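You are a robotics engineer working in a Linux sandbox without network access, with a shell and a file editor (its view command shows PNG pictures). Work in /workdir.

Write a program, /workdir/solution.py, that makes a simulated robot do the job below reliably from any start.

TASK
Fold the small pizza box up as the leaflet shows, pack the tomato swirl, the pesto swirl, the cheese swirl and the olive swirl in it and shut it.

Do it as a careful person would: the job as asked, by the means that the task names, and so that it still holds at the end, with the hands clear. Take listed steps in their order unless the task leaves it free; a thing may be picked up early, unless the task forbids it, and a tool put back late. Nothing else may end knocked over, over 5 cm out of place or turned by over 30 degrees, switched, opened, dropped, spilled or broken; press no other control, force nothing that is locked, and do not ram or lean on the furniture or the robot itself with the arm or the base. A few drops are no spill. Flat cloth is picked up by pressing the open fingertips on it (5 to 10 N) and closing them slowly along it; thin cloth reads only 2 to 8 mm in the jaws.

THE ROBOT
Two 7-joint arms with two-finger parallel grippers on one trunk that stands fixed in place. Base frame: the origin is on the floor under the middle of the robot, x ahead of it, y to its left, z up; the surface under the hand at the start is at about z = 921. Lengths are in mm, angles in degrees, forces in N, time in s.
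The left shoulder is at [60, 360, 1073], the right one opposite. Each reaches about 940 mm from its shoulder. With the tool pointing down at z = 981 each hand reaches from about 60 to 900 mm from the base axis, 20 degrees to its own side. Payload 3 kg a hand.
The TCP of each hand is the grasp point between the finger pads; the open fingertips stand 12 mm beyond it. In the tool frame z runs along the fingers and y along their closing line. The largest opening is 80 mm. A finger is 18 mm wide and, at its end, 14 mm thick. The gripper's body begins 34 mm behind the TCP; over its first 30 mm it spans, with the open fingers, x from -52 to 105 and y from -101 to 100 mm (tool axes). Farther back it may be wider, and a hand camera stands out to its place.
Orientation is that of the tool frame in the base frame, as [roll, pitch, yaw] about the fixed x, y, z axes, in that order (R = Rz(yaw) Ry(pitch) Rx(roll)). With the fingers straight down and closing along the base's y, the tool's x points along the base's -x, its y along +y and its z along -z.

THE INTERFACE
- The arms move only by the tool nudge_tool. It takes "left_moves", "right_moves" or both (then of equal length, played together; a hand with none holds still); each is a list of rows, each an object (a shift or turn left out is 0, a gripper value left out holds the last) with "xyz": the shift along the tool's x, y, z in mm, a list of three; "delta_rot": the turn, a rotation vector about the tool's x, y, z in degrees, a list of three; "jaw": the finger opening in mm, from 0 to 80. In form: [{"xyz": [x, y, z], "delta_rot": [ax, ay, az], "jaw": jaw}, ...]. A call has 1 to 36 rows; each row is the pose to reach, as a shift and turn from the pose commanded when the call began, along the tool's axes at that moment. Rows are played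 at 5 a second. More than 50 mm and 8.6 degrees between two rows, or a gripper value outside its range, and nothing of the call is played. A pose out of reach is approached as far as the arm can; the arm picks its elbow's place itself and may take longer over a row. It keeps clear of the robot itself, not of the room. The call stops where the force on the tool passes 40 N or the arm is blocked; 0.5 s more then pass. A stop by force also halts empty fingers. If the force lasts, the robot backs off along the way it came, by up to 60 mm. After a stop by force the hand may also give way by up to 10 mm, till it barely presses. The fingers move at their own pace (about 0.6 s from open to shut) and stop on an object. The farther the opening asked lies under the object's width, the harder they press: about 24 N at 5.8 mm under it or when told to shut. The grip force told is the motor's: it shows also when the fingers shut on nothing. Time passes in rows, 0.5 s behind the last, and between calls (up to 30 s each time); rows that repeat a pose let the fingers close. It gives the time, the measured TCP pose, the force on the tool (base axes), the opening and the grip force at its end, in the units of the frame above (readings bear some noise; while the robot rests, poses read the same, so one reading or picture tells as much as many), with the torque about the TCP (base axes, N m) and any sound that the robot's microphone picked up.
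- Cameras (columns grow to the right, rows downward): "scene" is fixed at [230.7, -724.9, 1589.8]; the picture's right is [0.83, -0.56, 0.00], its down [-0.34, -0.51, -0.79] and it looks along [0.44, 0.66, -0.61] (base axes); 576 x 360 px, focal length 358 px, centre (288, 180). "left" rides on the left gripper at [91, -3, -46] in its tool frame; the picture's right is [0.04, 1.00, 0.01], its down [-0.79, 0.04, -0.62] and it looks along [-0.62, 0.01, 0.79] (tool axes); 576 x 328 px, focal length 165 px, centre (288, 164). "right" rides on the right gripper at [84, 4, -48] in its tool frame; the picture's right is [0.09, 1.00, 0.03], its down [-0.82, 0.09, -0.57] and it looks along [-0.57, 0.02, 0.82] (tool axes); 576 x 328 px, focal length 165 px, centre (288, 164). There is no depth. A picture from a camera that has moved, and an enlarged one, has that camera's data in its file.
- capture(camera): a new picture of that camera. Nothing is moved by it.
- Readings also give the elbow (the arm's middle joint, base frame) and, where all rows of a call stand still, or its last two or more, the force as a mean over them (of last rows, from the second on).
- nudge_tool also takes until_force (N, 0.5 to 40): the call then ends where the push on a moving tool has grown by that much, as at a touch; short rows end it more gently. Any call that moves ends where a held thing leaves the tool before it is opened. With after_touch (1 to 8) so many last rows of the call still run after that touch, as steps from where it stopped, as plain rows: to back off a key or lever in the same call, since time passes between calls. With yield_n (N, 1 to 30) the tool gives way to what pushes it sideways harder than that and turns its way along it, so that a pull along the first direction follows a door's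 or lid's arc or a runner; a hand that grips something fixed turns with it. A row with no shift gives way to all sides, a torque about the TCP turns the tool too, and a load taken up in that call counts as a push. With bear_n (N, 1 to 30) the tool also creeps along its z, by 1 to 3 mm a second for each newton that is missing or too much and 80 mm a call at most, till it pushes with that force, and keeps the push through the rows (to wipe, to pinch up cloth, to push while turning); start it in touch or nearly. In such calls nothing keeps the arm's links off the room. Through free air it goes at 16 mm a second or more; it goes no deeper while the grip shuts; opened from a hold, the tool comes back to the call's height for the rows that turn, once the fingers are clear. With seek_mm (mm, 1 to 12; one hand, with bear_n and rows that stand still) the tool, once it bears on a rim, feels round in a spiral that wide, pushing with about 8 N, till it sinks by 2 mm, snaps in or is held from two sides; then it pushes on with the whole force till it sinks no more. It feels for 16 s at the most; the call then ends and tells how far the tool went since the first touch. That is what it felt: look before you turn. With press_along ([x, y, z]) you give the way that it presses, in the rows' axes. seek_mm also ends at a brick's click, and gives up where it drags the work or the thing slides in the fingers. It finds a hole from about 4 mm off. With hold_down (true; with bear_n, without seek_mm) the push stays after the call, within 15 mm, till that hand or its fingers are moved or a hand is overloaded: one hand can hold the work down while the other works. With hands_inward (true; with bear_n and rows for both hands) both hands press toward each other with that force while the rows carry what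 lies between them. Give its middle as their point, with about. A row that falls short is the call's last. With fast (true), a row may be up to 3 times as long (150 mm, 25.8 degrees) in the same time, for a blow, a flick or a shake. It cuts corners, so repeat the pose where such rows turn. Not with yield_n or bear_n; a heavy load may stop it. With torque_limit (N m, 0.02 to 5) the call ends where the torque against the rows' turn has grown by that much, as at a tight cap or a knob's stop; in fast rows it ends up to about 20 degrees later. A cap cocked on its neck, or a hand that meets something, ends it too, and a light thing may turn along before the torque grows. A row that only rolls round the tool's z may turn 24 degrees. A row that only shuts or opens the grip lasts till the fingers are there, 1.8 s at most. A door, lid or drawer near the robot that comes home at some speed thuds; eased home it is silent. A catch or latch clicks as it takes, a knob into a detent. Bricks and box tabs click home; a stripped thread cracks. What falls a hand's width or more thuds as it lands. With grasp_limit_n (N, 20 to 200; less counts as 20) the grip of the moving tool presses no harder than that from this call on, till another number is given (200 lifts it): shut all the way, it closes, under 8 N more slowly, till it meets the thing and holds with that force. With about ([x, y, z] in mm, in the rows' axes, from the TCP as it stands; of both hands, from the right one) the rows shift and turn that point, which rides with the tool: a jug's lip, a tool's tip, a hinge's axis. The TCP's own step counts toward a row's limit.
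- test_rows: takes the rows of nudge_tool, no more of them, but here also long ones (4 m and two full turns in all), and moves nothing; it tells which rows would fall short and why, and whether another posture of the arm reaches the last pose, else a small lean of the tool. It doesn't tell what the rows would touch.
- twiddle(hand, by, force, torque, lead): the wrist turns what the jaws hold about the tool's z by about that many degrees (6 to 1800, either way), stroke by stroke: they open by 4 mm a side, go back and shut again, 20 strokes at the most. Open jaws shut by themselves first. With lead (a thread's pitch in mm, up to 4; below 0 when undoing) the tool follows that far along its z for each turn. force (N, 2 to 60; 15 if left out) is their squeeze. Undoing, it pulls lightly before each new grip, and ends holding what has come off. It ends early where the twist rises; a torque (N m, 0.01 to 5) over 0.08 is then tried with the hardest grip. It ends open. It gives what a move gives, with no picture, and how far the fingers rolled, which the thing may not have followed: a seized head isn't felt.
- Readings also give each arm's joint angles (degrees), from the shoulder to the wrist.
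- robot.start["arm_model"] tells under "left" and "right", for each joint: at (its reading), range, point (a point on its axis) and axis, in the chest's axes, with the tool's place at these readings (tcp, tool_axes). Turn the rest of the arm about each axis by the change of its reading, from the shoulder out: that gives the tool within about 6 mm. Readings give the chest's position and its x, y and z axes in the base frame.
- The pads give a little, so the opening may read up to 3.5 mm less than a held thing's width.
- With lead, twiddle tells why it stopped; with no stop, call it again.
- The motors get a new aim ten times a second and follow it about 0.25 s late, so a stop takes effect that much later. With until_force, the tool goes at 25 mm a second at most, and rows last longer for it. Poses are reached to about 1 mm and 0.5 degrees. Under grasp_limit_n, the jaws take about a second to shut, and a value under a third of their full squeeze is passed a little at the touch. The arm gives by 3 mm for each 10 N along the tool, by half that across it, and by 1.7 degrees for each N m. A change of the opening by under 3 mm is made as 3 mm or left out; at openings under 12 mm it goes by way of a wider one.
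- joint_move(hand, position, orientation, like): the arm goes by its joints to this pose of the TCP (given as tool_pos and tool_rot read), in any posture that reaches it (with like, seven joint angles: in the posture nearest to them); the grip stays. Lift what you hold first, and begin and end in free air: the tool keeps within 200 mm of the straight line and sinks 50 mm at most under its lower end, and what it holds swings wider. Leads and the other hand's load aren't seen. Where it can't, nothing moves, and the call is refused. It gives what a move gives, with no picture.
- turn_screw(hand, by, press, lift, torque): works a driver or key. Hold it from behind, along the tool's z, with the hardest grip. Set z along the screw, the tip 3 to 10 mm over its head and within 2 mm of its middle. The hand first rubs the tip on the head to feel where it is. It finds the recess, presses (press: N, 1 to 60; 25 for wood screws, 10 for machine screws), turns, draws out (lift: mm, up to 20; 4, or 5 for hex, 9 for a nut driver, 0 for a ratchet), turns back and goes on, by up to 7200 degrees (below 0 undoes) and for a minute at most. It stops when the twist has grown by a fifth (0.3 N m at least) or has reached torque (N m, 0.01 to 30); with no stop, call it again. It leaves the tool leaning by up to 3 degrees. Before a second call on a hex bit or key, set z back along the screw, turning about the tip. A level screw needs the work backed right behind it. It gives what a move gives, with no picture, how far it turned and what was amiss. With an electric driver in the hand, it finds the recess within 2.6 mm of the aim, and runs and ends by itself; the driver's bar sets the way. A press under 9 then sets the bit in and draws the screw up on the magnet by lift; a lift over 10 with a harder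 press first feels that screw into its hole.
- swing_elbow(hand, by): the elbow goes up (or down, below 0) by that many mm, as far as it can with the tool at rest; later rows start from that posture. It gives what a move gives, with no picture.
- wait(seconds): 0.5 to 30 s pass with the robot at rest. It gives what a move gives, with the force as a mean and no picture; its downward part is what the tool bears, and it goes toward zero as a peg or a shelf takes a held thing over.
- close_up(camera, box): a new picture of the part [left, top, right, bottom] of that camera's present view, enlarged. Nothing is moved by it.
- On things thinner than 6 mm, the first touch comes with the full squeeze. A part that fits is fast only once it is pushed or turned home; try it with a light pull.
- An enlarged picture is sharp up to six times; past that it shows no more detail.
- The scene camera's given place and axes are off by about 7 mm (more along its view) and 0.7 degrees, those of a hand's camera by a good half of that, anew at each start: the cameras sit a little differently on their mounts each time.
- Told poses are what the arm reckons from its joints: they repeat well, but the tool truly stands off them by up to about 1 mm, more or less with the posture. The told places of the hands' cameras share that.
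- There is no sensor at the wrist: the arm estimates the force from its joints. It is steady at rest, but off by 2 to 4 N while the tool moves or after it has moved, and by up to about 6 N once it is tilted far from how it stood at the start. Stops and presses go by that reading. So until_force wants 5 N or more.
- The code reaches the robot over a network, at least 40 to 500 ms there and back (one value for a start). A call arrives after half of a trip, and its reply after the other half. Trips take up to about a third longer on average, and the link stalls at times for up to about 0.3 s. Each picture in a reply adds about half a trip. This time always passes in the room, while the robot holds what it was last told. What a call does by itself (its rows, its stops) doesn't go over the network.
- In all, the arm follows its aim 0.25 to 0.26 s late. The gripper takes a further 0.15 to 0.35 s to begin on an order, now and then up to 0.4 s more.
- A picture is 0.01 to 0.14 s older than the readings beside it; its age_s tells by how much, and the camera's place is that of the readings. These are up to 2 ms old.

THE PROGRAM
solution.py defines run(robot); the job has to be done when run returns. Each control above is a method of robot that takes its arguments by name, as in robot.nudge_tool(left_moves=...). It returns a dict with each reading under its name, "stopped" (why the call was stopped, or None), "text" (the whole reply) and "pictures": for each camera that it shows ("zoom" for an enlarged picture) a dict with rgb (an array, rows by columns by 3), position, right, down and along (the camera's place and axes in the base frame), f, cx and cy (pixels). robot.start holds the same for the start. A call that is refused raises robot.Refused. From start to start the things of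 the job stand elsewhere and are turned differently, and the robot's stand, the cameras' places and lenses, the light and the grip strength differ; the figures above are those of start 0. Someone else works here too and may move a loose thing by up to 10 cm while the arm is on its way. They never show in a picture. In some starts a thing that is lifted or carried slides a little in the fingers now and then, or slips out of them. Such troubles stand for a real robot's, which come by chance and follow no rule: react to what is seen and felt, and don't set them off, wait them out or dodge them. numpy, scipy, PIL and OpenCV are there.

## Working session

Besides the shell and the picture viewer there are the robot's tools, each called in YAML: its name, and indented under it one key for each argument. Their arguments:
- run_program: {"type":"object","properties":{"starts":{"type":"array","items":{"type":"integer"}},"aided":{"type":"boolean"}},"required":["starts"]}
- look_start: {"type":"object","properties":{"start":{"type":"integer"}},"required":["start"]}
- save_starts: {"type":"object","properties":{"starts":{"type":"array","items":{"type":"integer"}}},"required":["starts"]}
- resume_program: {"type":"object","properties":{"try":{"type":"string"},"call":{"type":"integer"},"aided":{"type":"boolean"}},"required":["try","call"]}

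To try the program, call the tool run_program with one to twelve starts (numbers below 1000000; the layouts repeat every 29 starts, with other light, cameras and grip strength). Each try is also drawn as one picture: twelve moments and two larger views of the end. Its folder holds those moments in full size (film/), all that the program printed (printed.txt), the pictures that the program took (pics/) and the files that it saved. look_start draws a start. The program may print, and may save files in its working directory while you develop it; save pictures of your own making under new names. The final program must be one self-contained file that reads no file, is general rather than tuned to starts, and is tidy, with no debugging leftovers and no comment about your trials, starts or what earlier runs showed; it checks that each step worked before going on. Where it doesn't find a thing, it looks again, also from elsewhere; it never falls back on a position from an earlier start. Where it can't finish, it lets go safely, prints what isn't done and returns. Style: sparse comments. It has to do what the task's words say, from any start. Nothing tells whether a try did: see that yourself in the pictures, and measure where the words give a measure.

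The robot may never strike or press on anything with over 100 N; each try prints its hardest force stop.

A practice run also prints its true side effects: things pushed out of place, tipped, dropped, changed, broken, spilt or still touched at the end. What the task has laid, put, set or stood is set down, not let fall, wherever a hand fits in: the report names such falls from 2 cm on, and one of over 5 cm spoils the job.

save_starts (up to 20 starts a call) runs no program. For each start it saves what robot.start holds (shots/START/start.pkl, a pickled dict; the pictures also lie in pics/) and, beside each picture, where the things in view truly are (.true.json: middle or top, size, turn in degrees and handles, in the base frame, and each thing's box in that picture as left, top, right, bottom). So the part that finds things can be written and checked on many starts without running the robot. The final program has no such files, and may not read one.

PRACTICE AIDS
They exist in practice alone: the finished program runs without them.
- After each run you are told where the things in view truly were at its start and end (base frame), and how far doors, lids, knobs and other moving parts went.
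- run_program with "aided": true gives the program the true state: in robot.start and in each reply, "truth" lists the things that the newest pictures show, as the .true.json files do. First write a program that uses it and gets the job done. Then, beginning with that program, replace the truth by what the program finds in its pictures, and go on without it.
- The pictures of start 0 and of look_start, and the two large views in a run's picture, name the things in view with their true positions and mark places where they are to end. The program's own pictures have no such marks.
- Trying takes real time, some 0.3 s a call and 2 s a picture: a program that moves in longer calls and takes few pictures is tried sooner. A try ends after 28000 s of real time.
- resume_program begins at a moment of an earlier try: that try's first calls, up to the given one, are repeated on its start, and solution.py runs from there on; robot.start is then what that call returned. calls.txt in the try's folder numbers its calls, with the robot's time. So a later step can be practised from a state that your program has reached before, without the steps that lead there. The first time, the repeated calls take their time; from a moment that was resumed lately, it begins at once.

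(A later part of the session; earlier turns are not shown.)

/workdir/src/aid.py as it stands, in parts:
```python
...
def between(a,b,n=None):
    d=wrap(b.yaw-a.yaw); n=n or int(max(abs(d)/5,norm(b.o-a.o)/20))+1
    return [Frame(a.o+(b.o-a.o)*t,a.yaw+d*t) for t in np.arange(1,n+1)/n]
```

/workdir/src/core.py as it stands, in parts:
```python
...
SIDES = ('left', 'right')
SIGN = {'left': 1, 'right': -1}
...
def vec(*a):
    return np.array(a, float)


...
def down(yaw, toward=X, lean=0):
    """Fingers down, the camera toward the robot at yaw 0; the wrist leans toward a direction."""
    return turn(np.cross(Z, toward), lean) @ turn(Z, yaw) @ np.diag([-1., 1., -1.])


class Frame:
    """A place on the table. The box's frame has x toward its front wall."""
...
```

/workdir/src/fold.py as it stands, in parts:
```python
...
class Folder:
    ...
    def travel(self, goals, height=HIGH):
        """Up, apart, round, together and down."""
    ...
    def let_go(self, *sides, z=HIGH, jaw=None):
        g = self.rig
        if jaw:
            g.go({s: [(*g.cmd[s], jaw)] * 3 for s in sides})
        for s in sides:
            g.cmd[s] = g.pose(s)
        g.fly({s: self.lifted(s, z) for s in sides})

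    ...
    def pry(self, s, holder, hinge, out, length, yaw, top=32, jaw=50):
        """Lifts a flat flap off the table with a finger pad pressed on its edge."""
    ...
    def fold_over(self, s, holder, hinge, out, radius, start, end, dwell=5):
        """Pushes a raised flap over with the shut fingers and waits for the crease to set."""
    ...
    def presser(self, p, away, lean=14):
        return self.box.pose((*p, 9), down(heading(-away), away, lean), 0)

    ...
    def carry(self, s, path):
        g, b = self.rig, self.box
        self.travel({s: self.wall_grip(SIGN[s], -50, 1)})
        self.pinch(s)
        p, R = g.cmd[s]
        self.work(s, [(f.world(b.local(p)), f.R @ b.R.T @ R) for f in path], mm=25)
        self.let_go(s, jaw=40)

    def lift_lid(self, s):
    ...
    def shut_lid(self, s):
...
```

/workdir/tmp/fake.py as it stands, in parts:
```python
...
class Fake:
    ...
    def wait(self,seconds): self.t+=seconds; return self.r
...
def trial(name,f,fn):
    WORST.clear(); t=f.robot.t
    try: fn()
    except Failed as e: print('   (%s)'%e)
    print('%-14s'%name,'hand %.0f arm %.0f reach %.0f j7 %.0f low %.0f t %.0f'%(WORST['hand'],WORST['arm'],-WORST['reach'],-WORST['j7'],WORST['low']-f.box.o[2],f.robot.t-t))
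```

```bash
cd /workdir && cat src/core.py src/fold.py
```

```text
import re

import numpy as np
import cv2
from scipy.spatial.transform import Rotation as Rot

SIDES = ('left', 'right')
SIGN = {'left': 1, 'right': -1}
OTHER = {'left': 'right', 'right': 'left'}
X, Y, Z = np.eye(3)


class Failed(Exception):
    pass


def vec(*a):
    return np.array(a, float)


def unit(v):
    return np.asarray(v, float) / np.linalg.norm(v)


def norm(v):
    return float(np.linalg.norm(v))


def wrap(deg):
    return (deg + 180) % 360 - 180


def cos(deg):
    return np.cos(np.radians(deg))


def sin(deg):
    return np.sin(np.radians(deg))


def heading(v):
    return float(np.degrees(np.arctan2(v[1], v[0])))


def turn(axis, deg):
    return Rot.from_rotvec(unit(axis) * np.radians(deg)).as_matrix()


def rotvec(R):
    return np.degrees(Rot.from_matrix(R).as_rotvec())


def down(yaw, toward=X, lean=0):
    """Fingers down, the camera toward the robot at yaw 0; the wrist leans toward a direction."""
    return turn(np.cross(Z, toward), lean) @ turn(Z, yaw) @ np.diag([-1., 1., -1.])


class Frame:
    """A place on the table. The box's frame has x toward its front wall."""

    def __init__(self, origin, yaw):
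        self.o, self.yaw, self.R = np.array(origin, float), float(yaw), turn(Z, yaw)

    def world(self, p):
        return self.o + np.asarray(p, float) @ self.R.T

    def local(self, p):
        return (np.asarray(p, float) - self.o) @ self.R

    def pose(self, p, R, jaw=None, spot=(0, 0, 12)):
        """The tool pose that puts a spot of the hand at p."""
        Q = self.R @ R
        return self.world(p) - Q @ vec(*spot), Q, jaw


class Rig:
    def __init__(self, robot):
        self.robot = robot
        self.last = robot.start
        self.carrying = False
        self.cmd = {s: self.pose(s) for s in SIDES}
        self.shoulder = {s: vec(*robot.start['chest position']) + robot.start['arm_model'][s]['point'][0]
                         for s in SIDES} if 'arm_model' in robot.start else {s: vec(60, 360 * SIGN[s], 1073) for s in SIDES}

    def pose(self, s):
        return (vec(*self.last[s + '_tool_pos']),
                Rot.from_euler('xyz', self.last[s + '_tool_rot'], degrees=True).as_matrix())

    def spot(self, s, spot=(0, 0, 12)):
        p, R = self.pose(s)
        return p + R @ vec(*spot)

    def force(self, s):
        return vec(*self.last[s + '_force'])

    def dense(self, s, way, mm, deg):
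        p, R = self.cmd[s]
        out = []
        for q, Q, *jaw in way:
            rv = rotvec(R.T @ Q)
            n = int(np.ceil(max(1, norm(q - p) / mm - 1e-6, norm(rv) / deg - 1e-6)))
            for i in range(1, n + 1):
                out.append((p + (q - p) * i / n, R @ Rot.from_rotvec(rv * i / n, degrees=True).as_matrix(),
                            jaw[0] if jaw else None))
            p, R = q, Q
        return out

    def go(self, ways, mm=45, deg=8, **options):
        """Plays waypoints (position, rotation, jaw) for one or both hands. False if a force ended it."""
        ways = {s: self.dense(s, w, mm, deg) for s, w in ways.items()}
        n = max(len(w) for w in ways.values())
        for w in ways.values():
            w += [w[-1]] * (n - len(w))
        i = 0
        while i < n:
            m = min(36, n - i)
            for s, w in ways.items():
                m = next((k for k in range(m) if norm(rotvec(self.cmd[s][1].T @ w[i + k][1])) > 160), m)
            moves = {}
            for s, w in ways.items():
                p, R = self.cmd[s]
                moves[s + '_moves'] = [
                    dict(xyz=(R.T @ (q - p)).tolist(), delta_rot=rotvec(R.T @ Q).tolist(),
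                         **({} if jaw is None else {'jaw': float(jaw)})) for q, Q, jaw in w[i:i + m]]
            self.last = self.robot.nudge_tool(**moves, **options)
            if self.last['stopped']:
                self.cmd = {s: self.pose(s) for s in SIDES}
                row = re.search(r'row (\d+)', self.last['stopped'])
                if self.carrying or 'left the tool' not in self.last['stopped']:
                    return False
                i += int(row[1]) if row else m
                continue
            i += m
            for s, w in ways.items():
                self.cmd[s] = w[i - 1][:2]
                if 'bear_n' in options:
                    self.cmd[s] = self.pose(s)
                elif norm(self.pose(s)[0] - self.cmd[s][0]) > 16:
                    self.cmd[s] = self.pose(s)
                    raise Failed('the %s hand fell short of its pose' % s + self.last['text'])
        return True

    def settle(self, *sides):
        """In free air the commanded pose is the measured one."""
        for s in sides:
            p, R = self.pose(s)
            if norm(p - self.cmd[s][0]) > 1.6:
                self.cmd[s] = (p, R)

    def wound(self, s, p, R):
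        """Yaw (in the wrist's range) and lean of a pose."""
        axis = np.cross(Z, -R[:, 2])
        lean = np.zeros(3) if norm(axis) < 1e-9 else unit(axis) * np.degrees(np.arccos(np.clip(-R[2, 2], -1, 1)))
        yaw = heading((Rot.from_rotvec(-lean, degrees=True).as_matrix() @ R)[:, 1]) - 90
        middle = heading(p - self.shoulder[s]) - 45 * SIGN[s]
        return middle + wrap(yaw - middle), lean

    def sweep(self, s, a, b, n):
        (ya, la), (yb, lb) = self.wound(s, *a[:2]), self.wound(s, *b[:2])
        return [(a[0] + (b[0] - a[0]) * t,
                 Rot.from_rotvec(la + (lb - la) * t, degrees=True).as_matrix() @ down(ya + (yb - ya) * t),
                 b[2] if len(b) > 2 else None) for t in np.arange(1, n + 1) / n]

    def steps(self, s, a, b):
        (ya, la), (yb, lb) = self.wound(s, *a[:2]), self.wound(s, *b[:2])
        return int(np.ceil(max(1, norm(b[0] - a[0]) / 45, np.hypot(yb - ya, norm(lb - la)) / 7.5)))

    def fly(self, *legs):
        """Free-air legs, each {side: pose}; the hands keep in step."""
        sides = [s for s in SIDES if any(s in leg for leg in legs)]
        at = {s: self.cmd[s] for s in sides}
        ways = {s: [] for s in sides}
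        for leg in legs:
            to = {s: leg.get(s, at[s]) for s in sides}
            n = max(self.steps(s, at[s], to[s]) for s in sides)
            for s in sides:
                ways[s] += self.sweep(s, at[s], to[s], n)
            at = to
        if not self.go(ways, mm=50, deg=8.5):
            raise Failed('a hand met something on its way' + self.last['text'])
        self.settle(*sides)


CARD = 3.2
HIGH = 130
TOE = (-9, 0, 12)


def ray(deg):
    return vec(cos(deg), 0, sin(deg))


class Folder:
    def __init__(self, robot):
        self.robot = robot
        self.rig = Rig(robot)

    def lifted(self, s, z=HIGH, pose=None):
        p, *rest = pose or self.rig.cmd[s]
        return (p + Z * max(0, self.box.o[2] + z + 12 - p[2]), *rest)

    def travel(self, goals, height=HIGH):
        """Up, apart, round, together and down."""
        g = self.rig
        up = {s: self.lifted(s, height) for s in SIDES}
        over = {s: self.lifted(s, height, goal) for s, goal in goals.items()}
        middle = np.mean([over.get(s, up[s])[0][1] for s in SIDES])

        def apart(poses):
            return {s: (p + Y * SIGN[s] * max(0, 160 - SIGN[s] * (p[1] - middle)), *rest)
                    for s, (p, *rest) in poses.items()}

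        g.fly(up, apart(up), apart(over), over, goals)

    def work(self, s, way, **options):
        if not self.rig.go({s: way}, **options):
            raise Failed('a force stop: ' + self.rig.last['stopped'])

    def pressed(self, s, depth, brace=0):
        """The pose that presses the fingertips on the card; the arm's give makes about 2 N a millimetre."""
        p, R = self.rig.cmd[s]
        low = p[2] + 12 * R[2, 2] - np.abs(R[2, :2]) @ (9, 13.5)
        return p + Z * (self.box.o[2] + CARD - depth - low) + brace, R

    def hold(self, s, depth=9, brace=0):
        self.work(s, [self.pressed(s, depth), self.pressed(s, depth, brace)], mm=2)

    def pinch(self, *sides):
        g = self.rig
        g.go({s: [(*g.cmd[s], 0)] * 4 for s in sides})
        self.note('pinch', *[g.last[s + '_opening'] for s in sides])

    def let_go(self, *sides, z=HIGH, jaw=None):
        g = self.rig
        if jaw:
            g.go({s: [(*g.cmd[s], jaw)] * 3 for s in sides})
        for s in sides:
            g.cmd[s] = g.pose(s)
        g.fly({s: self.lifted(s, z) for s in sides})

    def slide(self, path, at):
        """Presses on the flat blank and slides it through a list of places."""
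        g, b = self.rig, self.box
        R = {s: down(0, Y * SIGN[s], 8) for s in at}
        self.travel({s: (b.world(at[s]) - 12 * R[s][:, 2], R[s], 0) for s in at})
        g.go({s: [self.pressed(s, 4)] for s in at}, mm=2)
        self.note('pressed')
        g.go({s: [(g.cmd[s][0] + f.world(at[s]) - b.world(at[s]), R[s]) for f in path] for s in at}, mm=20)
        self.note('slid')
        self.let_go(*at)

    def pry(self, s, holder, hinge, out, length, yaw, top=32, jaw=50):
        """Lifts a flat flap off the table with a finger pad pressed on its edge."""
        g, b = self.rig, self.box
        x, y = (out @ down(yaw))[:2]
        toe = (-9 * np.sign(np.round(x, 3)), np.sign(y) * jaw / 2, 12)
        away = down(yaw)[:, 1] * np.sign(y)

        def at(r, z):
            return b.pose(hinge + out * r + Z * z, down(yaw, away, np.interp(z, [8, 25], [4.2, 9])), jaw, toe)

        def where():
            p = b.local(g.spot(s, toe)) - hinge
            return vec(p @ out, p[2])

        self.travel({s: at(length + 9, 9), OTHER[s]: holder})
        self.hold(OTHER[s], 11, b.R @ out * 4)
        for bite in (7.5, 8.5, 9.5):
            self.work(s, [at(length + 9, 9), at(length + 7, 4)])
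            self.work(s, [at(length + 5, -.5), at(length - 4, -.5), at(length - 4, -.5)], mm=2.5)
            edge, floor = where()
            self.note('bite', where())
            r = edge - bite
            self.work(s, [at(r, -.5)] * 2 + [at(r * cos(a), floor + r * sin(a)) for a in [*range(4, top, 4), *[top] * 10]])
            reach = norm(where() - (0, floor))
            self.note('top', where(), round(reach - r, 1), look=True)
            self.work(s, [at(r * cos(a), floor + r * sin(a)) for a, r in ((top - 8, r + 1), (top - 16, r + 5), (12, length + 12))], mm=8)
            if reach > r + 2.5:
                return
        raise Failed('a flap would not come off the table')

    def fold_over(self, s, holder, hinge, out, radius, start, end, dwell=5):
        """Pushes a raised flap over with the shut fingers and waits for the crease to set."""
        def at(a, r=radius):
            p = hinge + turn(np.cross(out, Z), a) @ (out * r - Z * CARD / 2) + Z * CARD / 2
            return self.box.pose(p, down(heading(-out), out, np.interp(a, [0, 90, 155, 178], [4, 20, 20, 0])), 0, TOE)

        self.travel({s: at(start, radius + 22), OTHER[s]: holder})
        self.hold(OTHER[s])
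        self.work(s, [at(a) for a in np.linspace(start, end, int((end - start) / 7) + 1)], mm=10)
        self.robot.wait(seconds=dwell)
        self.note('over', look=True)
        self.work(s, [at(a) for a in np.linspace(end, 60, 7)] + [at(55, radius + 25)])
        self.let_go(*SIDES)

    def presser(self, p, away, lean=14):
        return self.box.pose((*p, 9), down(heading(-away), away, lean), 0)

    def wall_grip(self, k, u, splay=12, lean=15):
        R = turn(X, -splay * k) @ down(90 + 90 * np.sign(u), X * np.sign(u), lean)
        return self.box.pose((u, (86.5 + 32 * sin(splay)) * k, 33), R, 50)

    def fold_ear(self, s, end, over):
        """One hand holds the far side wall while the other turns an ear in."""
        b, k = self.box, SIGN[s]

        def at(a, jaw=None):
            along = vec(end * cos(a), -k * sin(a), 0)
            return b.pose(vec(88.3 * end, 86.5 * k, 33) + along * 39, down(heading(along)), jaw)

        self.travel({OTHER[s]: self.wall_grip(-k, -55 * end), s: at(0, 50)})
        self.pinch(*SIDES)
        self.work(s, [at(a) for a in np.linspace(0, over, 22)])
        self.robot.wait(seconds=5)
        self.note('over', look=True)
        self.work(s, [at(a) for a in np.linspace(over, 80, 9)])
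        self.let_go(*SIDES, jaw=40)

    def roll_front(self, s):
        b, g = self.box, self.rig
        yaw = -90 * SIGN[s]
        outer = np.sign((X @ down(yaw))[1])

        def point(wall, top, inner, reach):
            way = wall + top + inner
            return vec(91.5, 0, CARD / 2) + 51 * ray(wall) + 7.1 * ray(wall + top) + reach * ray(way) + CARD / 2 * ray(way - 90)

        def at(p, lean, jaw, y):
            return b.pose(p + Y * 14 * SIGN[s], down(yaw, X, lean), jaw, (0, outer * y, 12))

        self.travel({OTHER[s]: self.wall_grip(-SIGN[s], -58, .5), s: at((207, 0, 9), 4.2, 50, 25)})
        self.pinch(OTHER[s])
        p, R = g.cmd[OTHER[s]]
        self.work(OTHER[s], [(p + Z * 14, R)], mm=5)
        self.work(s, [at((u, 0, z), 12, 50, 25) for u, z in ((205, 6), (203, 4), (192.5, 4))], mm=3)
        self.note('bite', look=True)
        self.work(OTHER[s], [(p, R)], mm=5)
        self.note('bite', look=True)
        way = [at(point(a, min(4, a / 3), min(4, a / 3), np.interp(a, [30, 75], [43, 37])), 12, 50, 25)
               for a in [3, *range(6, 87, 4)]]
        self.work(s, way, mm=10)
        self.robot.wait(seconds=3)
        self.note('lifted', look=True)
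        self.work(s, way[:13:-3] + [at((175, 0, 122), 12, 45, 22.5), at((182, 0, 122), 12, 45, -36), at((182, 0, 70), 12, 45, -36)], mm=20)
        self.note('rest', look=True)
        self.work(s, [at(point(*a, 44), lean, 45, -36) for *a, lean in
                      ((42, 0, 0, 12), (55, 3, 3, 14), (70, 5, 5, 18), (90, 6, 6, 22), (92, 25, 9, 26), (91, 50, 10, 28))]
                  + [at(point(*a, 30.5), 28, 45, -22.5) for a in ((89, 62, 10), (86, 75, 12), (85, 85, 15))], mm=6)
        self.note('level', look=True)
        for part in (((95.5, 31, 22, 43), (94.5, 29, 14, 40)), ((94, 26, 6, 36), (93.5, 23, 0, 32)), ((93.3, 19, 0, 26), (93.3, 15, 0, 20)), ((93.3, 12, 0, 14),)):
            self.work(s, [at((u, 0, z), lean, jaw, jaw / 2) for u, z, lean, jaw in part for _ in range(3)])
            self.note('down', g.last[s + '_opening'], look=True)
        self.work(s, [at((93.1, 0, 12), 0, 0, 5.2)] * 6)
        self.note('shut', g.last[s + '_opening'], look=True)
        print([l for l in g.last['text'].split('\n') if not l.startswith(('left_', 'right_', 'chest'))])
        self.let_go(*SIDES, jaw=36)

    def carry(self, s, path):
        g, b = self.rig, self.box
        self.travel({s: self.wall_grip(SIGN[s], -50, 1)})
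        self.pinch(s)
        p, R = g.cmd[s]
        self.work(s, [(f.world(b.local(p)), f.R @ b.R.T @ R) for f in path], mm=25)
        self.let_go(s, jaw=40)

    def lift_lid(self, s):
        b = self.box

        def at(a, jaw=None):
            p = vec(-91.5, 0, CARD / 2) + 224.3 * ray(180 - a) + 26 * ray(115 - a)
            return b.pose(p, down(-90 * SIGN[s], -X, 25 - a), jaw)

        self.travel({OTHER[s]: self.wall_grip(-SIGN[s], 55, 1, 25), s: at(0, 50)})
        self.pinch(*SIDES)
        self.work(s, [at(a) for a in range(0, 56, 5)])
        self.robot.wait(seconds=3)
        self.note('lifted', look=True)
        self.work(s, [at(a) for a in range(55, 24, -5)] + [at(25, 50)] * 3)
        self.note('rest', look=True)

    def shut_lid(self, s):
        g, b, t = self.rig, self.box, OTHER[s]
        yaw = -90 * SIGN[s]
        inner = np.sign((X @ down(yaw))[1])

        def point(a, reach):
            wall = min(90, a - np.interp(a, [25, 45], [1, 7]))
            return vec(-91.5, 0, CARD / 2) + 51.2 * ray(180 - wall) + reach * ray(180 - a) + CARD / 2 * ray(270 - a)

        def at(p, y=53.5):
            return b.pose(p, down(yaw, -X, 28), 80, (0, inner * y, 12))

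        def tuck(a, flap, reach=29):
            p = vec(-91.5, 0, 52.8) + 173.1 * ray(180 - a) + reach * ray(180 - a - flap) + CARD / 2 * ray(270 - a - flap)
            return b.pose(p, down(180, X, 25), 0, TOE)

        self.work(s, [self.lifted(s, 165), at((-325, 0, 200)), at((-330, 0, 60))], mm=30)
        self.work(s, [at(point(a, 160)) for a in range(15, 126, 5)] + [at(point(125, 84))], mm=20)
        self.note('over', look=True)
        p, R = g.cmd[t]
        self.work(t, [(p, R, 40)] * 3 + [(p - R[:, 2] * 45, R), (p - R[:, 2] * 45 + b.R @ vec(110, 0, 20), R)])
        self.work(s, [at(point(a, 84)) for a in (130, 137, 144, 152)] + [at(point(a, 70.5), 40) for a in (157, 162)], mm=10)
        self.note('down', look=True)
        self.work(t, [b.pose((150, 0, 112), down(180, X, 25), 0, TOE)] + [tuck(162, a) for a in (30, 45)], mm=20)
        self.work(t, [tuck(162, a) for a in range(55, 106, 10)], mm=4)
        self.note('tucked', look=True)
        g.go({s: [at(point(a, 70.5), 40) for a in range(163, 170)], t: [tuck(a, 105, 29 - (a - 162) / 2) for a in range(163, 170)]})
        self.note('in', look=True)
        self.work(t, [b.pose(p, down(180, X, lean), 0) for p, lean in (((108, 0, 66), 25), ((108, 0, 100), 15), ((66, 0, 100), 5))], mm=15)
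        self.note('free', look=True)
        self.work(t, [b.pose((66, 0, 49), down(180, X, 5))], mm=5)
        self.robot.wait(seconds=6)
        self.note('pressed', look=True)
        self.let_go(*SIDES)
```

```bash
cd /workdir && cat src/dev.py src/aid.py src/clash.py src/e15.py src/e16.py src/e17.py mk.sh; cat tmp/fake.py tmp/t1.py
```

```text
np.set_printoptions(precision=1, suppress=True, linewidth=200)
PIV = {'back wall': (0, 91.6), 'front wall': (0, -91.6), 'inner wall': (0, -149.6), 'left back ear': (-112.7, 88.3), 'right back ear': (112.7, 88.3),
       'left front ear': (-112.7, -88.3), 'right front ear': (112.7, -88.3), 'left lid wing': (-82.8, 229.3), 'right lid wing': (81.6, 229.3),
       'left side': (-86.5, 0), 'right side': (86.5, 0), 'lid': (0, 142.7), 'lid flap': (0, 315.8), 'wall top': (0, -142.5)}
def things(r):
    t = r.get('truth') or []
    if isinstance(t, dict): t = t.get('things', t)
    return {x['name'].replace('small pizza box ', ''): x for x in t}
def true_frame(r, flat=True):
    T = things(r); b = T['small pizza box']
    A = [(0, 0)]; B = [b['centre'][:2]]
    for n, p in PIV.items():
        if n in T and (flat or n in ('back wall', 'front wall', 'left side', 'right side')): A.append(p); B.append(T[n]['pivot'][:2])
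    A = np.array(A, float); B = np.array(B, float)
    a = A - A.mean(0); c = B - B.mean(0)
    yaw = np.degrees(np.arctan2((a[:, 0] * c[:, 1] - a[:, 1] * c[:, 0]).sum(), (a * c).sum())) if len(A) > 2 else b['yaw']
    R = turn(Z, yaw)
    return np.append(B.mean(0) - R[:2, :2] @ A.mean(0), b['foot_top_z'][0]), R
def show(g, tag='', cam='scene', box=None):
    r = g.robot.close_up(camera=cam, box=box) if box else g.robot.capture(camera=cam)
    T = things(r); b = T.get('small pizza box', {})
    print('##', tag, g.last.get('time_s'), b.get('centre'), b.get('yaw'), b.get('tilt') or '', *['%s %.0f' % (''.join(w[0] for w in n.split()) + n[-1], t['now']) for n, t in sorted(T.items()) if 'now' in t and n in PIV and abs(t['now']) > 1.5])
    return r
def pix(c, P):
    q = P - c['position']; z = q @ c['along']
    return np.array([c['cx'] + c['f'] * (q @ c['right']) / z, c['cy'] + c['f'] * (q @ c['down']) / z])
def zoom(g, P, tag='', w=200):
    c = g.scene; u = pix(c, P); h = w * 0.625
    u = np.clip(u, [w / 2, h / 2], [576 - w / 2, 360 - h / 2])
    return show(g, tag, 'scene', [int(u[0] - w / 2), int(u[1] - h / 2), int(u[0] + w / 2), int(u[1] + h / 2)])


def _locate(self, tag=''):
    r = show(self.rig, tag)
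    o, B = true_frame(r, self.flat)
    self.box = Frame(o, wrap(rotvec(B)[2] - 90))
    self.box.o[2] += 0.4
def _note(self, tag, *a, look=False):
    g = self.rig
    print(' ', tag, (g.last['stopped'] or '')[:40], *[np.array(x) for x in a], *[f"| {s[0]} {self.box.local(g.spot(s))} F {g.force(s) @ self.box.R}" for s in SIDES], *[l for l in g.last['text'].split('\n') if 'sound' in l or 'click' in l])
    if look: show(g, tag)
Folder.locate = _locate; Folder.note = _note; Folder.flat = True
def between(a,b,n=None):
    d=wrap(b.yaw-a.yaw); n=n or int(max(abs(d)/5,norm(b.o-a.o)/20))+1
    return [Frame(a.o+(b.o-a.o)*t,a.yaw+d*t) for t in np.arange(1,n+1)/n]

BOXES = [((-9, -14, -6), (9, 14, 12)), ((-11, -26, -34), (11, 26, -6)), ((-23, -100, -60), (23, 100, -34)), ((-31, -102, -104), (31, 102, -60)),
         ((-57, -25, -92), (-22, 25, -48)), ((22, -12, -95), (92, 12, -60)), ((85, -24, -85), (108, 24, -44)), ((-47, -47, -200), (47, 47, -104))]
def _pts():
    out = []
    for lo, hi in BOXES:
        ax = [np.linspace(a, b, int((b - a) / 12) + 2) for a, b in zip(lo, hi)]
        G = np.stack(np.meshgrid(*ax), -1).reshape(-1, 3)
        out.append(G[((G == lo) | (G == hi)).sum(1) >= 2])
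    return np.vstack(out)
HPTS = _pts()
def hand_gap(a, b):
    best = 1e9
    for (p, R), (q, Q) in ((a[:2], b[:2]), (b[:2], a[:2])):
        P = (HPTS @ R.T + p - q) @ Q
        for lo, hi in BOXES:
            d = np.maximum(np.array(lo) - P, P - np.array(hi))
            best = min(best, (np.linalg.norm(np.maximum(d, 0), axis=1) + np.minimum(d.max(1), 0)).min())
    return best
def arm_pts(s, p, R):
    S = vec(60, 360 * SIGN[s], 1073); z = R[:, 2]; top = p - 207 * z
    t = S - top; t = unit(t - z * (t @ z)); w = top + 88 * t
    d = norm(w - S); e = unit(w - S); a = (326.6**2 - 392.8**2 + d * d) / (2 * d); up = unit(Z - e * e[2])
    el = S + e * a + up * np.sqrt(max(0, 326.6**2 - a * a))
    L = lambda a, b, n: a + (b - a) * np.linspace(0, 1, n)[:, None]
    return np.vstack([L(el, w, 14), L(w, top, 4), L(p - 255 * z, p - 130 * z, 6)]), d
def arm_gap(a, b):
    (A, d), (B, e) = arm_pts('left', *a[:2]), arm_pts('right', *b[:2])
    return np.linalg.norm(A[:, None] - B[None], axis=2).min(), max(d, e)
WORST = {}
_go = Rig.go
def _checked(self, ways, mm=45, deg=8, **o):
    W = {s: self.dense(s, ways[s], mm, deg) if s in ways else [self.cmd[s]] for s in SIDES}
    n = max(len(w) for w in W.values()); G = []
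    for i in range(0, n):
        a, b = (W[s][min(i, len(W[s]) - 1)] for s in SIDES)
        j7 = max(abs(self.wound(s, *x[:2])[0] - heading(x[0] - self.shoulder[s]) + 45 * SIGN[s]) for s, x in zip(SIDES, (a, b)))
        G.append((hand_gap(a, b) if norm(a[0] - b[0]) < 330 else 99, *arm_gap(a, b), j7, min((HPTS[HPTS[:, 2] < -30] @ x[1][2]).min() + x[0][2] for x in (a, b))))
    G = np.array(G)
    for k, v in dict(hand=G[:, 0].min(), arm=G[:, 1].min(), reach=-G[:, 2].max(), j7=-G[:, 3].max(), low=G[:, 4].min()).items(): WORST[k] = min(WORST.get(k, 1e9), v)
    if not getattr(self.robot, 'fake', 0) and (G[:, 0].min() < 5 or G[:, 1].min() < 150 or G[:, 3].max() > 160): print('   !! hand %.0f arm %.0f j7 %.0f t %s' % (G[:, 0].min(), G[:, 1].min(), G[:, 3].max(), self.last.get('time_s')))
    return _go(self, ways, mm, deg, **o)
Rig.go = _checked

def run(robot):
    f=Folder(robot); g=f.rig
    f.locate()
    f.slide(between(f.box,Frame((480,-90,f.box.o[2]),-38)),{'left':vec(-116,112,9),'right':vec(116,-112,9)}); f.locate('slid')
    f.flat=False
    for s in SIDES:
        k=SIGN[s]
        f.pry(s,f.presser((0,-43*k),-Y*k,18),vec(0,86.5*k,0),Y*k,51,0)
        f.let_go(*SIDES); f.locate('pried')
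    for s in SIDES:
        k=SIGN[s]
        f.fold_over(s,f.presser((0,-40*k),-Y*k,8),vec(0,86.5*k,0),Y*k,42,4,142); f.locate('side')
    for s in SIDES:
        for end in (1,-1):
            f.fold_ear(s,end,140); f.locate('ear')

def run(robot):
    f=Folder(robot); g=f.rig; f.flat=False
    f.locate()
    f.roll_front('right'); f.locate('front')
    robot.wait(seconds=5); f.locate('front')

def run(robot):
    f=Folder(robot); g=f.rig; f.flat=False
    f.locate(); b=f.box; s='right'; yaw=90; outer=np.sign((X @ down(yaw))[1])
    def at(u,z,lean,jaw): return b.pose((u,-14,z),down(yaw,X,lean),jaw)
    def say(t): f.note(t,g.last[s+'_opening'],look=True); print([l for l in g.last['text'].split('\n') if not l.startswith(('left', 'right', 'chest','time'))])
    def look():
        f.travel({s:b.pose((70,-40,70),down(0),60),'left':b.pose((0,260,150),down(0),60)})
        c=robot.capture(camera=s)['pictures'][s]; u=pix(c,b.world((83,-47,3)))
        robot.close_up(camera=s,box=[int(u[0]-60),int(u[1]-34),int(u[0]+60),int(u[1]+34)])
    look()
    f.travel({s:at(88,14,0,50)})
    f.work(s,[at(88,14,0,0)]*4); say('a')
    f.work(s,[at(88,14,-6,0)]*2); say('b')
    f.work(s,[at(88,14,-6,13)]*2); say('c')
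    f.work(s,[at(88,14,0,50)]*4); say('open')
    f.work(s,[at(88,32,0,50)]*2+[at(88,32,0,0)]*4)
    f.work(s,[at(88,30,-7,0),at(88,28,-14,0)]); say('d')
    robot.wait(seconds=3)
    f.work(s,[at(88,28,-14,50)]*4); say('open')
    look()
#!/bin/bash
cd /workdir; cat "$@" > solution.py; python3 -m py_compile solution.py
import pickle,sys
for f in ['core','fold','clash']: exec(open(f'/workdir/src/{f}.py').read())
class Fake:
    fake=1
    def __init__(self):
        self.start=pickle.load(open('/workdir/shots/26/start.pkl','rb')); self.r=dict(self.start); self.t=0
        self.P={s:(vec(*self.r[s+'_tool_pos']),Rot.from_euler('xyz',self.r[s+'_tool_rot'],degrees=True).as_matrix()) for s in SIDES}
    def wait(self,seconds): self.t+=seconds; return self.r
    def nudge_tool(self,**k):
        for s in SIDES:
            if s+'_moves' in k:
                m=k[s+'_moves']; p,R=self.P[s]; n=len(m)
                self.P[s]=(p+R@m[-1]['xyz'],R@Rot.from_rotvec(m[-1]['delta_rot'],degrees=True).as_matrix())
                self.r[s+'_tool_pos']=self.P[s][0]; self.r[s+'_tool_rot']=Rot.from_matrix(self.P[s][1]).as_euler('xyz',degrees=True)
        self.t+=n*.2+.8; self.r['text']=''
        return self.r
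Folder.note=lambda *a,**k:None
def trial(name,f,fn):
    WORST.clear(); t=f.robot.t
    try: fn()
    except Failed as e: print('   (%s)'%e)
    print('%-14s'%name,'hand %.0f arm %.0f reach %.0f j7 %.0f low %.0f t %.0f'%(WORST['hand'],WORST['arm'],-WORST['reach'],-WORST['j7'],WORST['low']-f.box.o[2],f.robot.t-t))
exec(open('/workdir/tmp/fake.py').read())
for psi in (-33,-45):
  f=Folder(Fake()); f.box=Frame((610,-140,918),psi); print(psi)
  park=lambda:f.travel({s:(vec(450,300*SIGN[s],1100),down(0),50) for s in SIDES})
  for s in SIDES:
    k=SIGN[s]
    for yaw in (-15,15):
      park();trial('pry%s%d'%(s,yaw),f,lambda:f.pry(s,f.presser((-215,-42*k),-Y*k,18),vec(-252,82.2*k,0),Y*k,42.3,yaw*k))
    park();trial('over',f,lambda:f.fold_over(s,f.presser((-195,-42*k),-Y*k,8),vec(-262,82.2*k,0),Y*k,34,4,168))
  park();trial('pryflap',f,lambda:f.pry('left',f.presser((-185,0),X,14),vec(-315.8,0,0),-X,41.7,-90))
  park();trial('overflap',f,lambda:f.fold_over('left',f.presser((-190,0),X,8),vec(-315.8,0,0),-X,34,4,92))
  park();trial('lift',f,lambda:f.lift_lid('left'))
  trial('shut',f,lambda:f.shut_lid('left'))
```

```bash
cd /workdir && ls runs/035_start26 runs/035_start26/film runs/035_start26/pics start0 start0/pics shots/26 shots/26/pics; cat tmp/mont.py tmp/rect.py
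```

```text
runs/035_start26:
calls.txt
film
film.png
pics
printed.txt
solution.py

runs/035_start26/film:
00_271s.png
01_287s.png
02_297s.png
03_297s.png
04_309s.png
05_310s.png
06_312s.png
07_314s.png
08_318s.png
09_318s.png
10_324s.png
11_330s.png

runs/035_start26/pics:
183_zoom.json
183_zoom.png
184_scene.json
184_scene.png
186_right.json
186_right.png
187_zoom.json
187_zoom.png
190_scene.json
190_scene.png
192_scene.json
192_scene.png
194_scene.json
194_scene.png
196_scene.json
196_scene.png
199_scene.json
199_scene.png
202_scene.json
202_scene.png
204_right.json
204_right.png
205_zoom.json
205_zoom.png

shots/26:
pics
start.pkl

shots/26/pics:
000_left.json
000_left.png
000_left.true.json
000_right.json
000_right.png
000_right.true.json
000_scene.json
000_scene.png
000_scene.true.json

start0:
pics

start0/pics:
000_left.json
000_left.png
000_right.json
000_right.png
000_scene.json
000_scene.png
import sys,cv2,numpy as np
def mont(files,out,cols=3,scale=1.0):
    ims=[cv2.imread(f) for f in files]
    h=max(i.shape[0] for i in ims); w=max(i.shape[1] for i in ims)
    o=[]
    for f,i in zip(files,ims):
        c=np.zeros((h,w,3),np.uint8); c[:i.shape[0],:i.shape[1]]=i
        cv2.putText(c,f.split('/')[-1][:-4],(4,16),0,0.5,(0,0,255),1)
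        o.append(c)
    while len(o)%cols: o.append(np.zeros_like(o[0]))
    m=np.vstack([np.hstack(o[i:i+cols]) for i in range(0,len(o),cols)])
    if scale!=1: m=cv2.resize(m,None,fx=scale,fy=scale,interpolation=cv2.INTER_AREA if scale<1 else cv2.INTER_CUBIC)
    cv2.imwrite(out,m)
if __name__=='__main__':
    mont(sys.argv[4:],sys.argv[1],int(sys.argv[2]),float(sys.argv[3]))
import json,numpy as np,cv2
def load(p):
    d=json.load(open(p+'.json')); d={k:np.array(v) if isinstance(v,list) else v for k,v in d.items()}; d['rgb']=cv2.imread(p+'.png')[...,::-1]; return d
def proj(c,P):
    q=P-c['position']; z=q@c['along']
    return np.stack([c['cx']+c['f']*(q@c['right'])/z,c['cy']+c['f']*(q@c['down'])/z],-1)
if __name__=='__main__':
    a=np.radians(73); ex=np.array([np.cos(a),np.sin(a),0]); ey=np.array([-np.sin(a),np.cos(a),0])
    k=3
    X,Y=np.meshgrid(np.arange(-170,170,1/k),np.arange(-220,400,1/k),indexing='ij')
    P=np.array([677,-73,929.])+X[...,None]*ex+Y[...,None]*ey
    out=np.zeros(X.shape+(3,),np.uint8)
    for n in [8,9,10,11]:
        c=load(f'runs/003_start7/pics/{n:03d}_zoom'); uv=proj(c,P).astype(np.float32)-0.5
        im=cv2.remap(c['rgb'],uv[...,0],uv[...,1],cv2.INTER_CUBIC); ok=(uv[...,0]>2)&(uv[...,0]<573)&(uv[...,1]>2)&(uv[...,1]<357)
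        out[ok]=im[ok]
    out=out[...,::-1].copy()
    for x in range(-150,151,50): cv2.line(out,(0,(x+170)*k),(15,(x+170)*k),(255,0,0),1); cv2.putText(out,str(x),(16,(x+170)*k),0,.5,(255,0,0))
    for y in range(-200,400,50): cv2.line(out,((y+220)*k,0),((y+220)*k,15),(255,0,0),1); cv2.putText(out,str(y),((y+220)*k,28),0,.5,(255,0,0))
    cv2.imwrite('tmp/a.png',out)
```

View /workdir/start0/pics/000_scene.png

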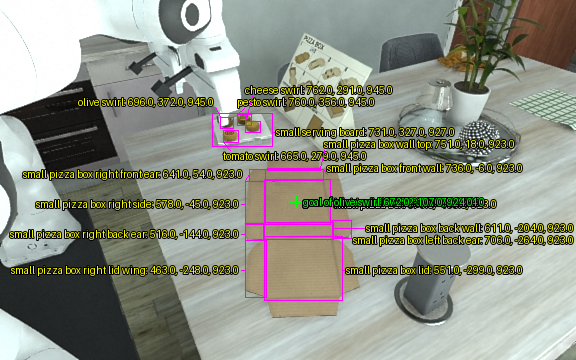

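```bash
cd /workdir && cat > tmp/t1.py <<'E'
exec(open('/workdir/tmp/fake.py').read())
for psi in (-33,):
  f=Folder(Fake()); f.box=Frame((620,-140,918),psi); print(psi)
  park=lambda:f.travel({s:(vec(450,300*SIGN[s],1100),down(0),50) for s in SIDES})
  for yaw in (-105,-90,-75):
    for v in (-37,0,37):
      park();trial('pryflap%d %d'%(yaw,v),f,lambda:f.pry('left',f.presser((-185,-v/2),X,18),vec(-315.8,v/2,0),-X,41.7,yaw))
E
python3 tmp/t1.py
```

```text
-33
   (a flap would not come off the table)
pryflap-105 -37 hand 21 arm 183 reach 510 j7 77 low 15 t 39
   (a flap would not come off the table)
pryflap-105 0  hand -3 arm 188 reach 494 j7 76 low 15 t 39
   (a flap would not come off the table)
pryflap-105 37 hand -3 arm 189 reach 479 j7 76 low 15 t 39
   (a flap would not come off the table)
pryflap-90 -37 hand -3 arm 184 reach 510 j7 76 low 15 t 39
   (a flap would not come off the table)
pryflap-90 0   hand -3 arm 184 reach 494 j7 76 low 15 t 39
   (a flap would not come off the table)
pryflap-90 37  hand -3 arm 188 reach 479 j7 75 low 15 t 39
   (a flap would not come off the table)
pryflap-75 -37 hand -3 arm 189 reach 510 j7 75 low 15 t 39
   (a flap would not come off the table)
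pryflap-75 0   hand -3 arm 188 reach 494 j7 75 low 15 t 39
   (a flap would not come off the table)
pryflap-75 37  hand 21 arm 194 reach 479 j7 74 low 15 t 39
```

```bash
cd /workdir && cat > src/e18.py <<'E'

def run(robot):
    f=Folder(robot); g=f.rig; f.flat=False
    f.locate()
    f.carry('left',between(f.box,Frame((620,-140,f.box.o[2]),-33))); f.locate('carried')
    for s in SIDES:
        k=SIGN[s]
        f.pry(s,f.presser((-215,-42*k),-Y*k,18),vec(-252,82.2*k,0),Y*k,42.3,-15*k)
        f.let_go(*SIDES); f.locate('pried')
    f.pry('left',f.presser((-185,18),X,18),vec(-315.8,-19,0),-X,41.7,-105)
    f.let_go(*SIDES); f.locate('pried')
    f.fold_over('left',f.presser((-190,0),X,8),vec(-315.8,0,0),-X,34,4,92); f.locate('flap')
    for s in SIDES:
        k=SIGN[s]
        f.fold_over(s,f.presser((-195,-42*k),-Y*k,8),vec(-262,82.2*k,0),Y*k,34,4,165); f.locate('wing')
E
./mk.sh src/core.py src/fold.py src/dev.py src/aid.py src/clash.py src/e18.py
```

```text
(no output)
```

resume_program:
  try: "035_start26"
  call: 167
  aided: true

```text
start 26: the program ran to its end; ended at 477 s after 64 calls; force stops 0; side effects: none; picture: runs/036_start26/film.png
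truly, at the start (base frame, mm): small pizza box middle [706.0, -223.0, 919.0], turned 60.0 degrees; tomato swirl middle [759.0, 195.0, 940.0], turned -152.0 degrees; small pizza box inside top [704.0, -223.0, 920.0], turned 60.0 degrees; pesto swirl middle [742.0, 267.0, 940.0], turned -112.0 degrees; cheese swirl middle [852.0, 218.0, 940.0], turned -30.0 degrees; olive swirl middle [851.0, 287.0, 940.0], turned -65.0 degrees; small pizza box left lid wing middle [453.0, -197.0, 919.0], turned to 0.0 degrees (shut 90.0, open 0.0); small pizza box left back ear middle [549.0, -263.0, 919.0], turned to 0.0 degrees (shut 90.0, open 0.0); small pizza box lid middle [506.0, -110.0, 919.0], turned to 0.0 degrees (shut 90.0, open 0.0); small pizza box back wall middle [604.0, -165.0, 919.0], turned to -0.0 degrees (shut 90.0, open 0.0); small pizza box lid flap middle [413.0, -57.0, 919.0], turned to 0.0 degrees (shut 90.0, open 0.0); small pizza box right lid wing middle [554.0, -20.0, 919.0], turned to 0.0 degrees (shut 90.0, open 0.0); small pizza box left side middle [650.0, -321.0, 919.0], turned to 0.0 degrees (shut 90.0, open 0.0); small serving board middle [785.0, 254.0, 923.0], turned -82.0 degrees; small pizza box right back ear middle [660.0, -68.0, 919.0], turned to 0.0 degrees (shut 90.0, open 0.0); small pizza box right side middle [761.0, -126.0, 919.0], turned to 0.0 degrees (shut 90.0, open 0.0)
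truly, at the end (base frame, mm): small pizza box middle [629.0, -137.0, 919.0], turned 57.0 degrees; tomato swirl middle [759.0, 195.0, 940.0], turned -152.0 degrees; small pizza box inside top [628.0, -136.0, 921.0], turned 57.0 degrees; pesto swirl middle [742.0, 267.0, 940.0], turned -112.0 degrees; cheese swirl middle [852.0, 218.0, 940.0], turned -30.0 degrees; olive swirl middle [851.0, 287.0, 940.0], turned -65.0 degrees; small pizza box right lid wing middle [477.0, 56.0, 939.0], turned to 96.3 degrees (shut 90.0, open 0.0); small pizza box left lid wing middle [390.0, -79.0, 939.0], turned to 93.5 degrees (shut 90.0, open 0.0); small pizza box lid middle [436.0, -13.0, 919.0], turned to 0.0 degrees (shut 90.0, open 0.0); small pizza box right back ear middle [583.0, -37.0, 945.0], turned to 79.4 degrees (shut 90.0, open 0.0); small pizza box back wall middle [531.0, -74.0, 919.0], turned to -0.0 degrees (shut 90.0, open 0.0); small pizza box left back ear middle [519.0, -136.0, 945.0], turned to 79.4 degrees (shut 90.0, open 0.0); small pizza box lid flap middle [352.0, 42.0, 934.0], turned to 46.9 degrees (shut 90.0, open 0.0); small pizza box right side middle [676.0, -64.0, 945.0], turned to 88.9 degrees (shut 90.0, open 0.0); small pizza box left side middle [582.0, -210.0, 945.0], turned to 88.7 degrees (shut 90.0, open 0.0); small pizza box wall top middle [704.0, -185.0, 971.0], turned to 78.8 degrees (shut 90.0, open 0.0)
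truly, parts that move: small pizza box left lid wing turns from 90 (shut) to 0 (open) degrees: 0 at the start, 0 to 159.6 on the way, 93.5 at the end; small pizza box left back ear turns from 90 (shut) to 0 (open) degrees: 0 at the start, 0 to 79.4 on the way, 79.4 at the end; small pizza box lid turns from 90 (shut) to 0 (open) degrees: 0 at the start, 0 to 0.1 on the way, 0 at the end; small pizza box back wall turns from 90 (shut) to 0 (open) degrees: -0 at the start, -0.1 to 0.7 on the way, -0 at the end; small pizza box lid flap turns from 90 (shut) to 0 (open) degrees: 0 at the start, 0 to 83.4 on the way, 46.9 at the end; small pizza box right lid wing turns from 90 (shut) to 0 (open) degrees: 0 at the start, 0 to 163.8 on the way, 96.3 at the end; small pizza box left side turns from 90 (shut) to 0 (open) degrees: 0 at the start, 0 to 88.8 on the way, 88.7 at the end; small pizza box right back ear turns from 90 (shut) to 0 (open) degrees: 0 at the start, 0 to 79.4 on the way, 79.4 at the end
te  [43.4  1.9] | l [-267.2  103.6    3.4] F [-3.4 16.9  6.1] | r [-214.2  -38.5    5.7] F [ -1.  -11.8  23. ]
  top  [29.6 20.5] -0.8 | l [-267.6   90.2   24. ] F [-0.1  1.5 -0.2] | r [-214.1  -38.4    5.7] F [ -1.3 -10.9  22.5]
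## top 356.8 [624.0, -136.0, 919.0] 57.0  iwl 100 lber 79 lse 89 rber 79 rlwg 2 rse 89
  bite  [43.3  1.6] | l [-267.3  103.5    3.1] F [ 0.5 15.7  2.9] | r [-214.1  -38.4    5.7] F [ -1.2 -11.7  22.8]
  top  [36. 22.] 6.6 | l [-268.2   96.3   25.1] F [-4.  19.7  4. ] | r [-214.   -39.2    5.6] F [ -0.2 -14.6  23.4]
## top 366.0 [624.0, -136.0, 919.0] 58.0  iwl 100 lber 79 lse 89 rber 79 rlwg 31 rse 89
## pried 369.0 [624.0, -135.0, 919.0] 58.0  lber 79 lse 89 rber 79 rlwg 14 rse 89 wtp 79
  bite  [42.1  1.3] | l [-214.2   41.9    6.1] F [-6.8  9.5 26.8] | r [-266.9 -102.4    2.7] F [ -1.7 -14.2   7. ]
  top  [36.2 17.2] 4.9 | l [-212.6   43.5    5.9] F [-3.2 13.1 25.5] | r [-267.6  -96.6   20.2] F [ -1.9 -19.8  -0.5]
## top 385.2 [625.0, -137.0, 919.0] 57.0  iwl 100 lber 79 llwg 22 lse 89 rber 79 rlwg 14 rse 89
## pried 388.3 [623.0, -138.0, 919.0] 57.0  lber 79 llwg 8 lse 89 rber 79 rlwg 14 rse 89 wtp 79
  bite  [41.3  0.3] | l [-335.3  -34.6    1.9] F [-9.9 -0.2  1.7] | r [-185.1   18.     5.4] F [ 2.9 -6.1 20.1]
  top  [33.9 18.6] 4.7 | l [-327.8  -34.9   21.3] F [-15.3   0.7   2. ] | r [-182.3   19.5    5.6] F [ 8.5 -0.7 17. ]
## top 407.9 [628.0, -136.0, 919.0] 58.0  iwl 100 lber 79 llwg 8 lse 89 lfp 25 rber 79 rlwg 14 rse 89
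## pried 410.8 [626.0, -136.0, 919.0] 58.0  lber 79 llwg 8 lse 89 lfp 9 rber 79 rlwg 14 rse 89 wtp 79
  over  | l [-325.8   -0.4   31.8] F [-4.   1.3 -0.6] | r [-186.9    2.     4. ] F [ 3.4 -3.  17.2]
## over 422.9 [631.0, -136.0, 919.0] 58.0  iwl 100 lber 79 llwg 8 lse 89 lfp 83 rber 79 rlwg 14 rse 89
## flap 432.2 [630.0, -136.0, 919.0] 58.0  lber 79 llwg 8 lse 89 lfp 47 rber 79 rlwg 14 rse 89 wtp 79
  over  | l [-261.4   59.    10.9] F [0.2 5.  3.5] | r [-194.5  -41.9    4.3] F [-2.2 -6.5 19.3]
## over 445.8 [630.0, -135.0, 919.0] 58.0  iwl 100 lber 79 llwg 8 lse 89 lfp 47 rber 79 rlwg 164 rse 89
## wing 455.3 [630.0, -135.0, 919.0] 58.0  lber 79 llwg 8 lse 89 lfp 47 rber 79 rlwg 96 rse 89 wtp 79
  over  | l [-192.    44.9    4.7] F [-1.3  6.3 22.3] | r [-262.4  -57.2   12.3] F [ 0.9 -0.5  5.3]
## over 467.2 [630.0, -137.0, 919.0] 57.0  iwl 100 lber 79 llwg 159 lse 89 lfp 47 rber 79 rlwg 96 rse 89
## wing 476.7 [629.0, -137.0, 919.0] 57.0  lber 79 llwg 94 lse 89 lfp 47 rber 79 rlwg 96 rse 89 wtp 79
```

```bash
cd /workdir && tail -3 runs/036_start26/calls.txt; ls runs/036_start26/film; cat > src/e19.py <<'E'

def run(robot):
    f=Folder(robot); g=f.rig; f.flat=False
    f.locate()
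    f.lift_lid('left')
    f.shut_lid('left')
    robot.wait(seconds=5); f.locate('end')
E
./mk.sh src/core.py src/fold.py src/dev.py src/aid.py src/clash.py src/e19.py
```

```text
229 475.5 s nudge_tool
230 476.7 s nudge_tool
231 476.9 s capture
00_297s.png
01_330s.png
02_340s.png
03_366s.png
04_369s.png
05_388s.png
06_408s.png
07_429s.png
08_432s.png
09_455s.png
10_473s.png
11_477s.png
```

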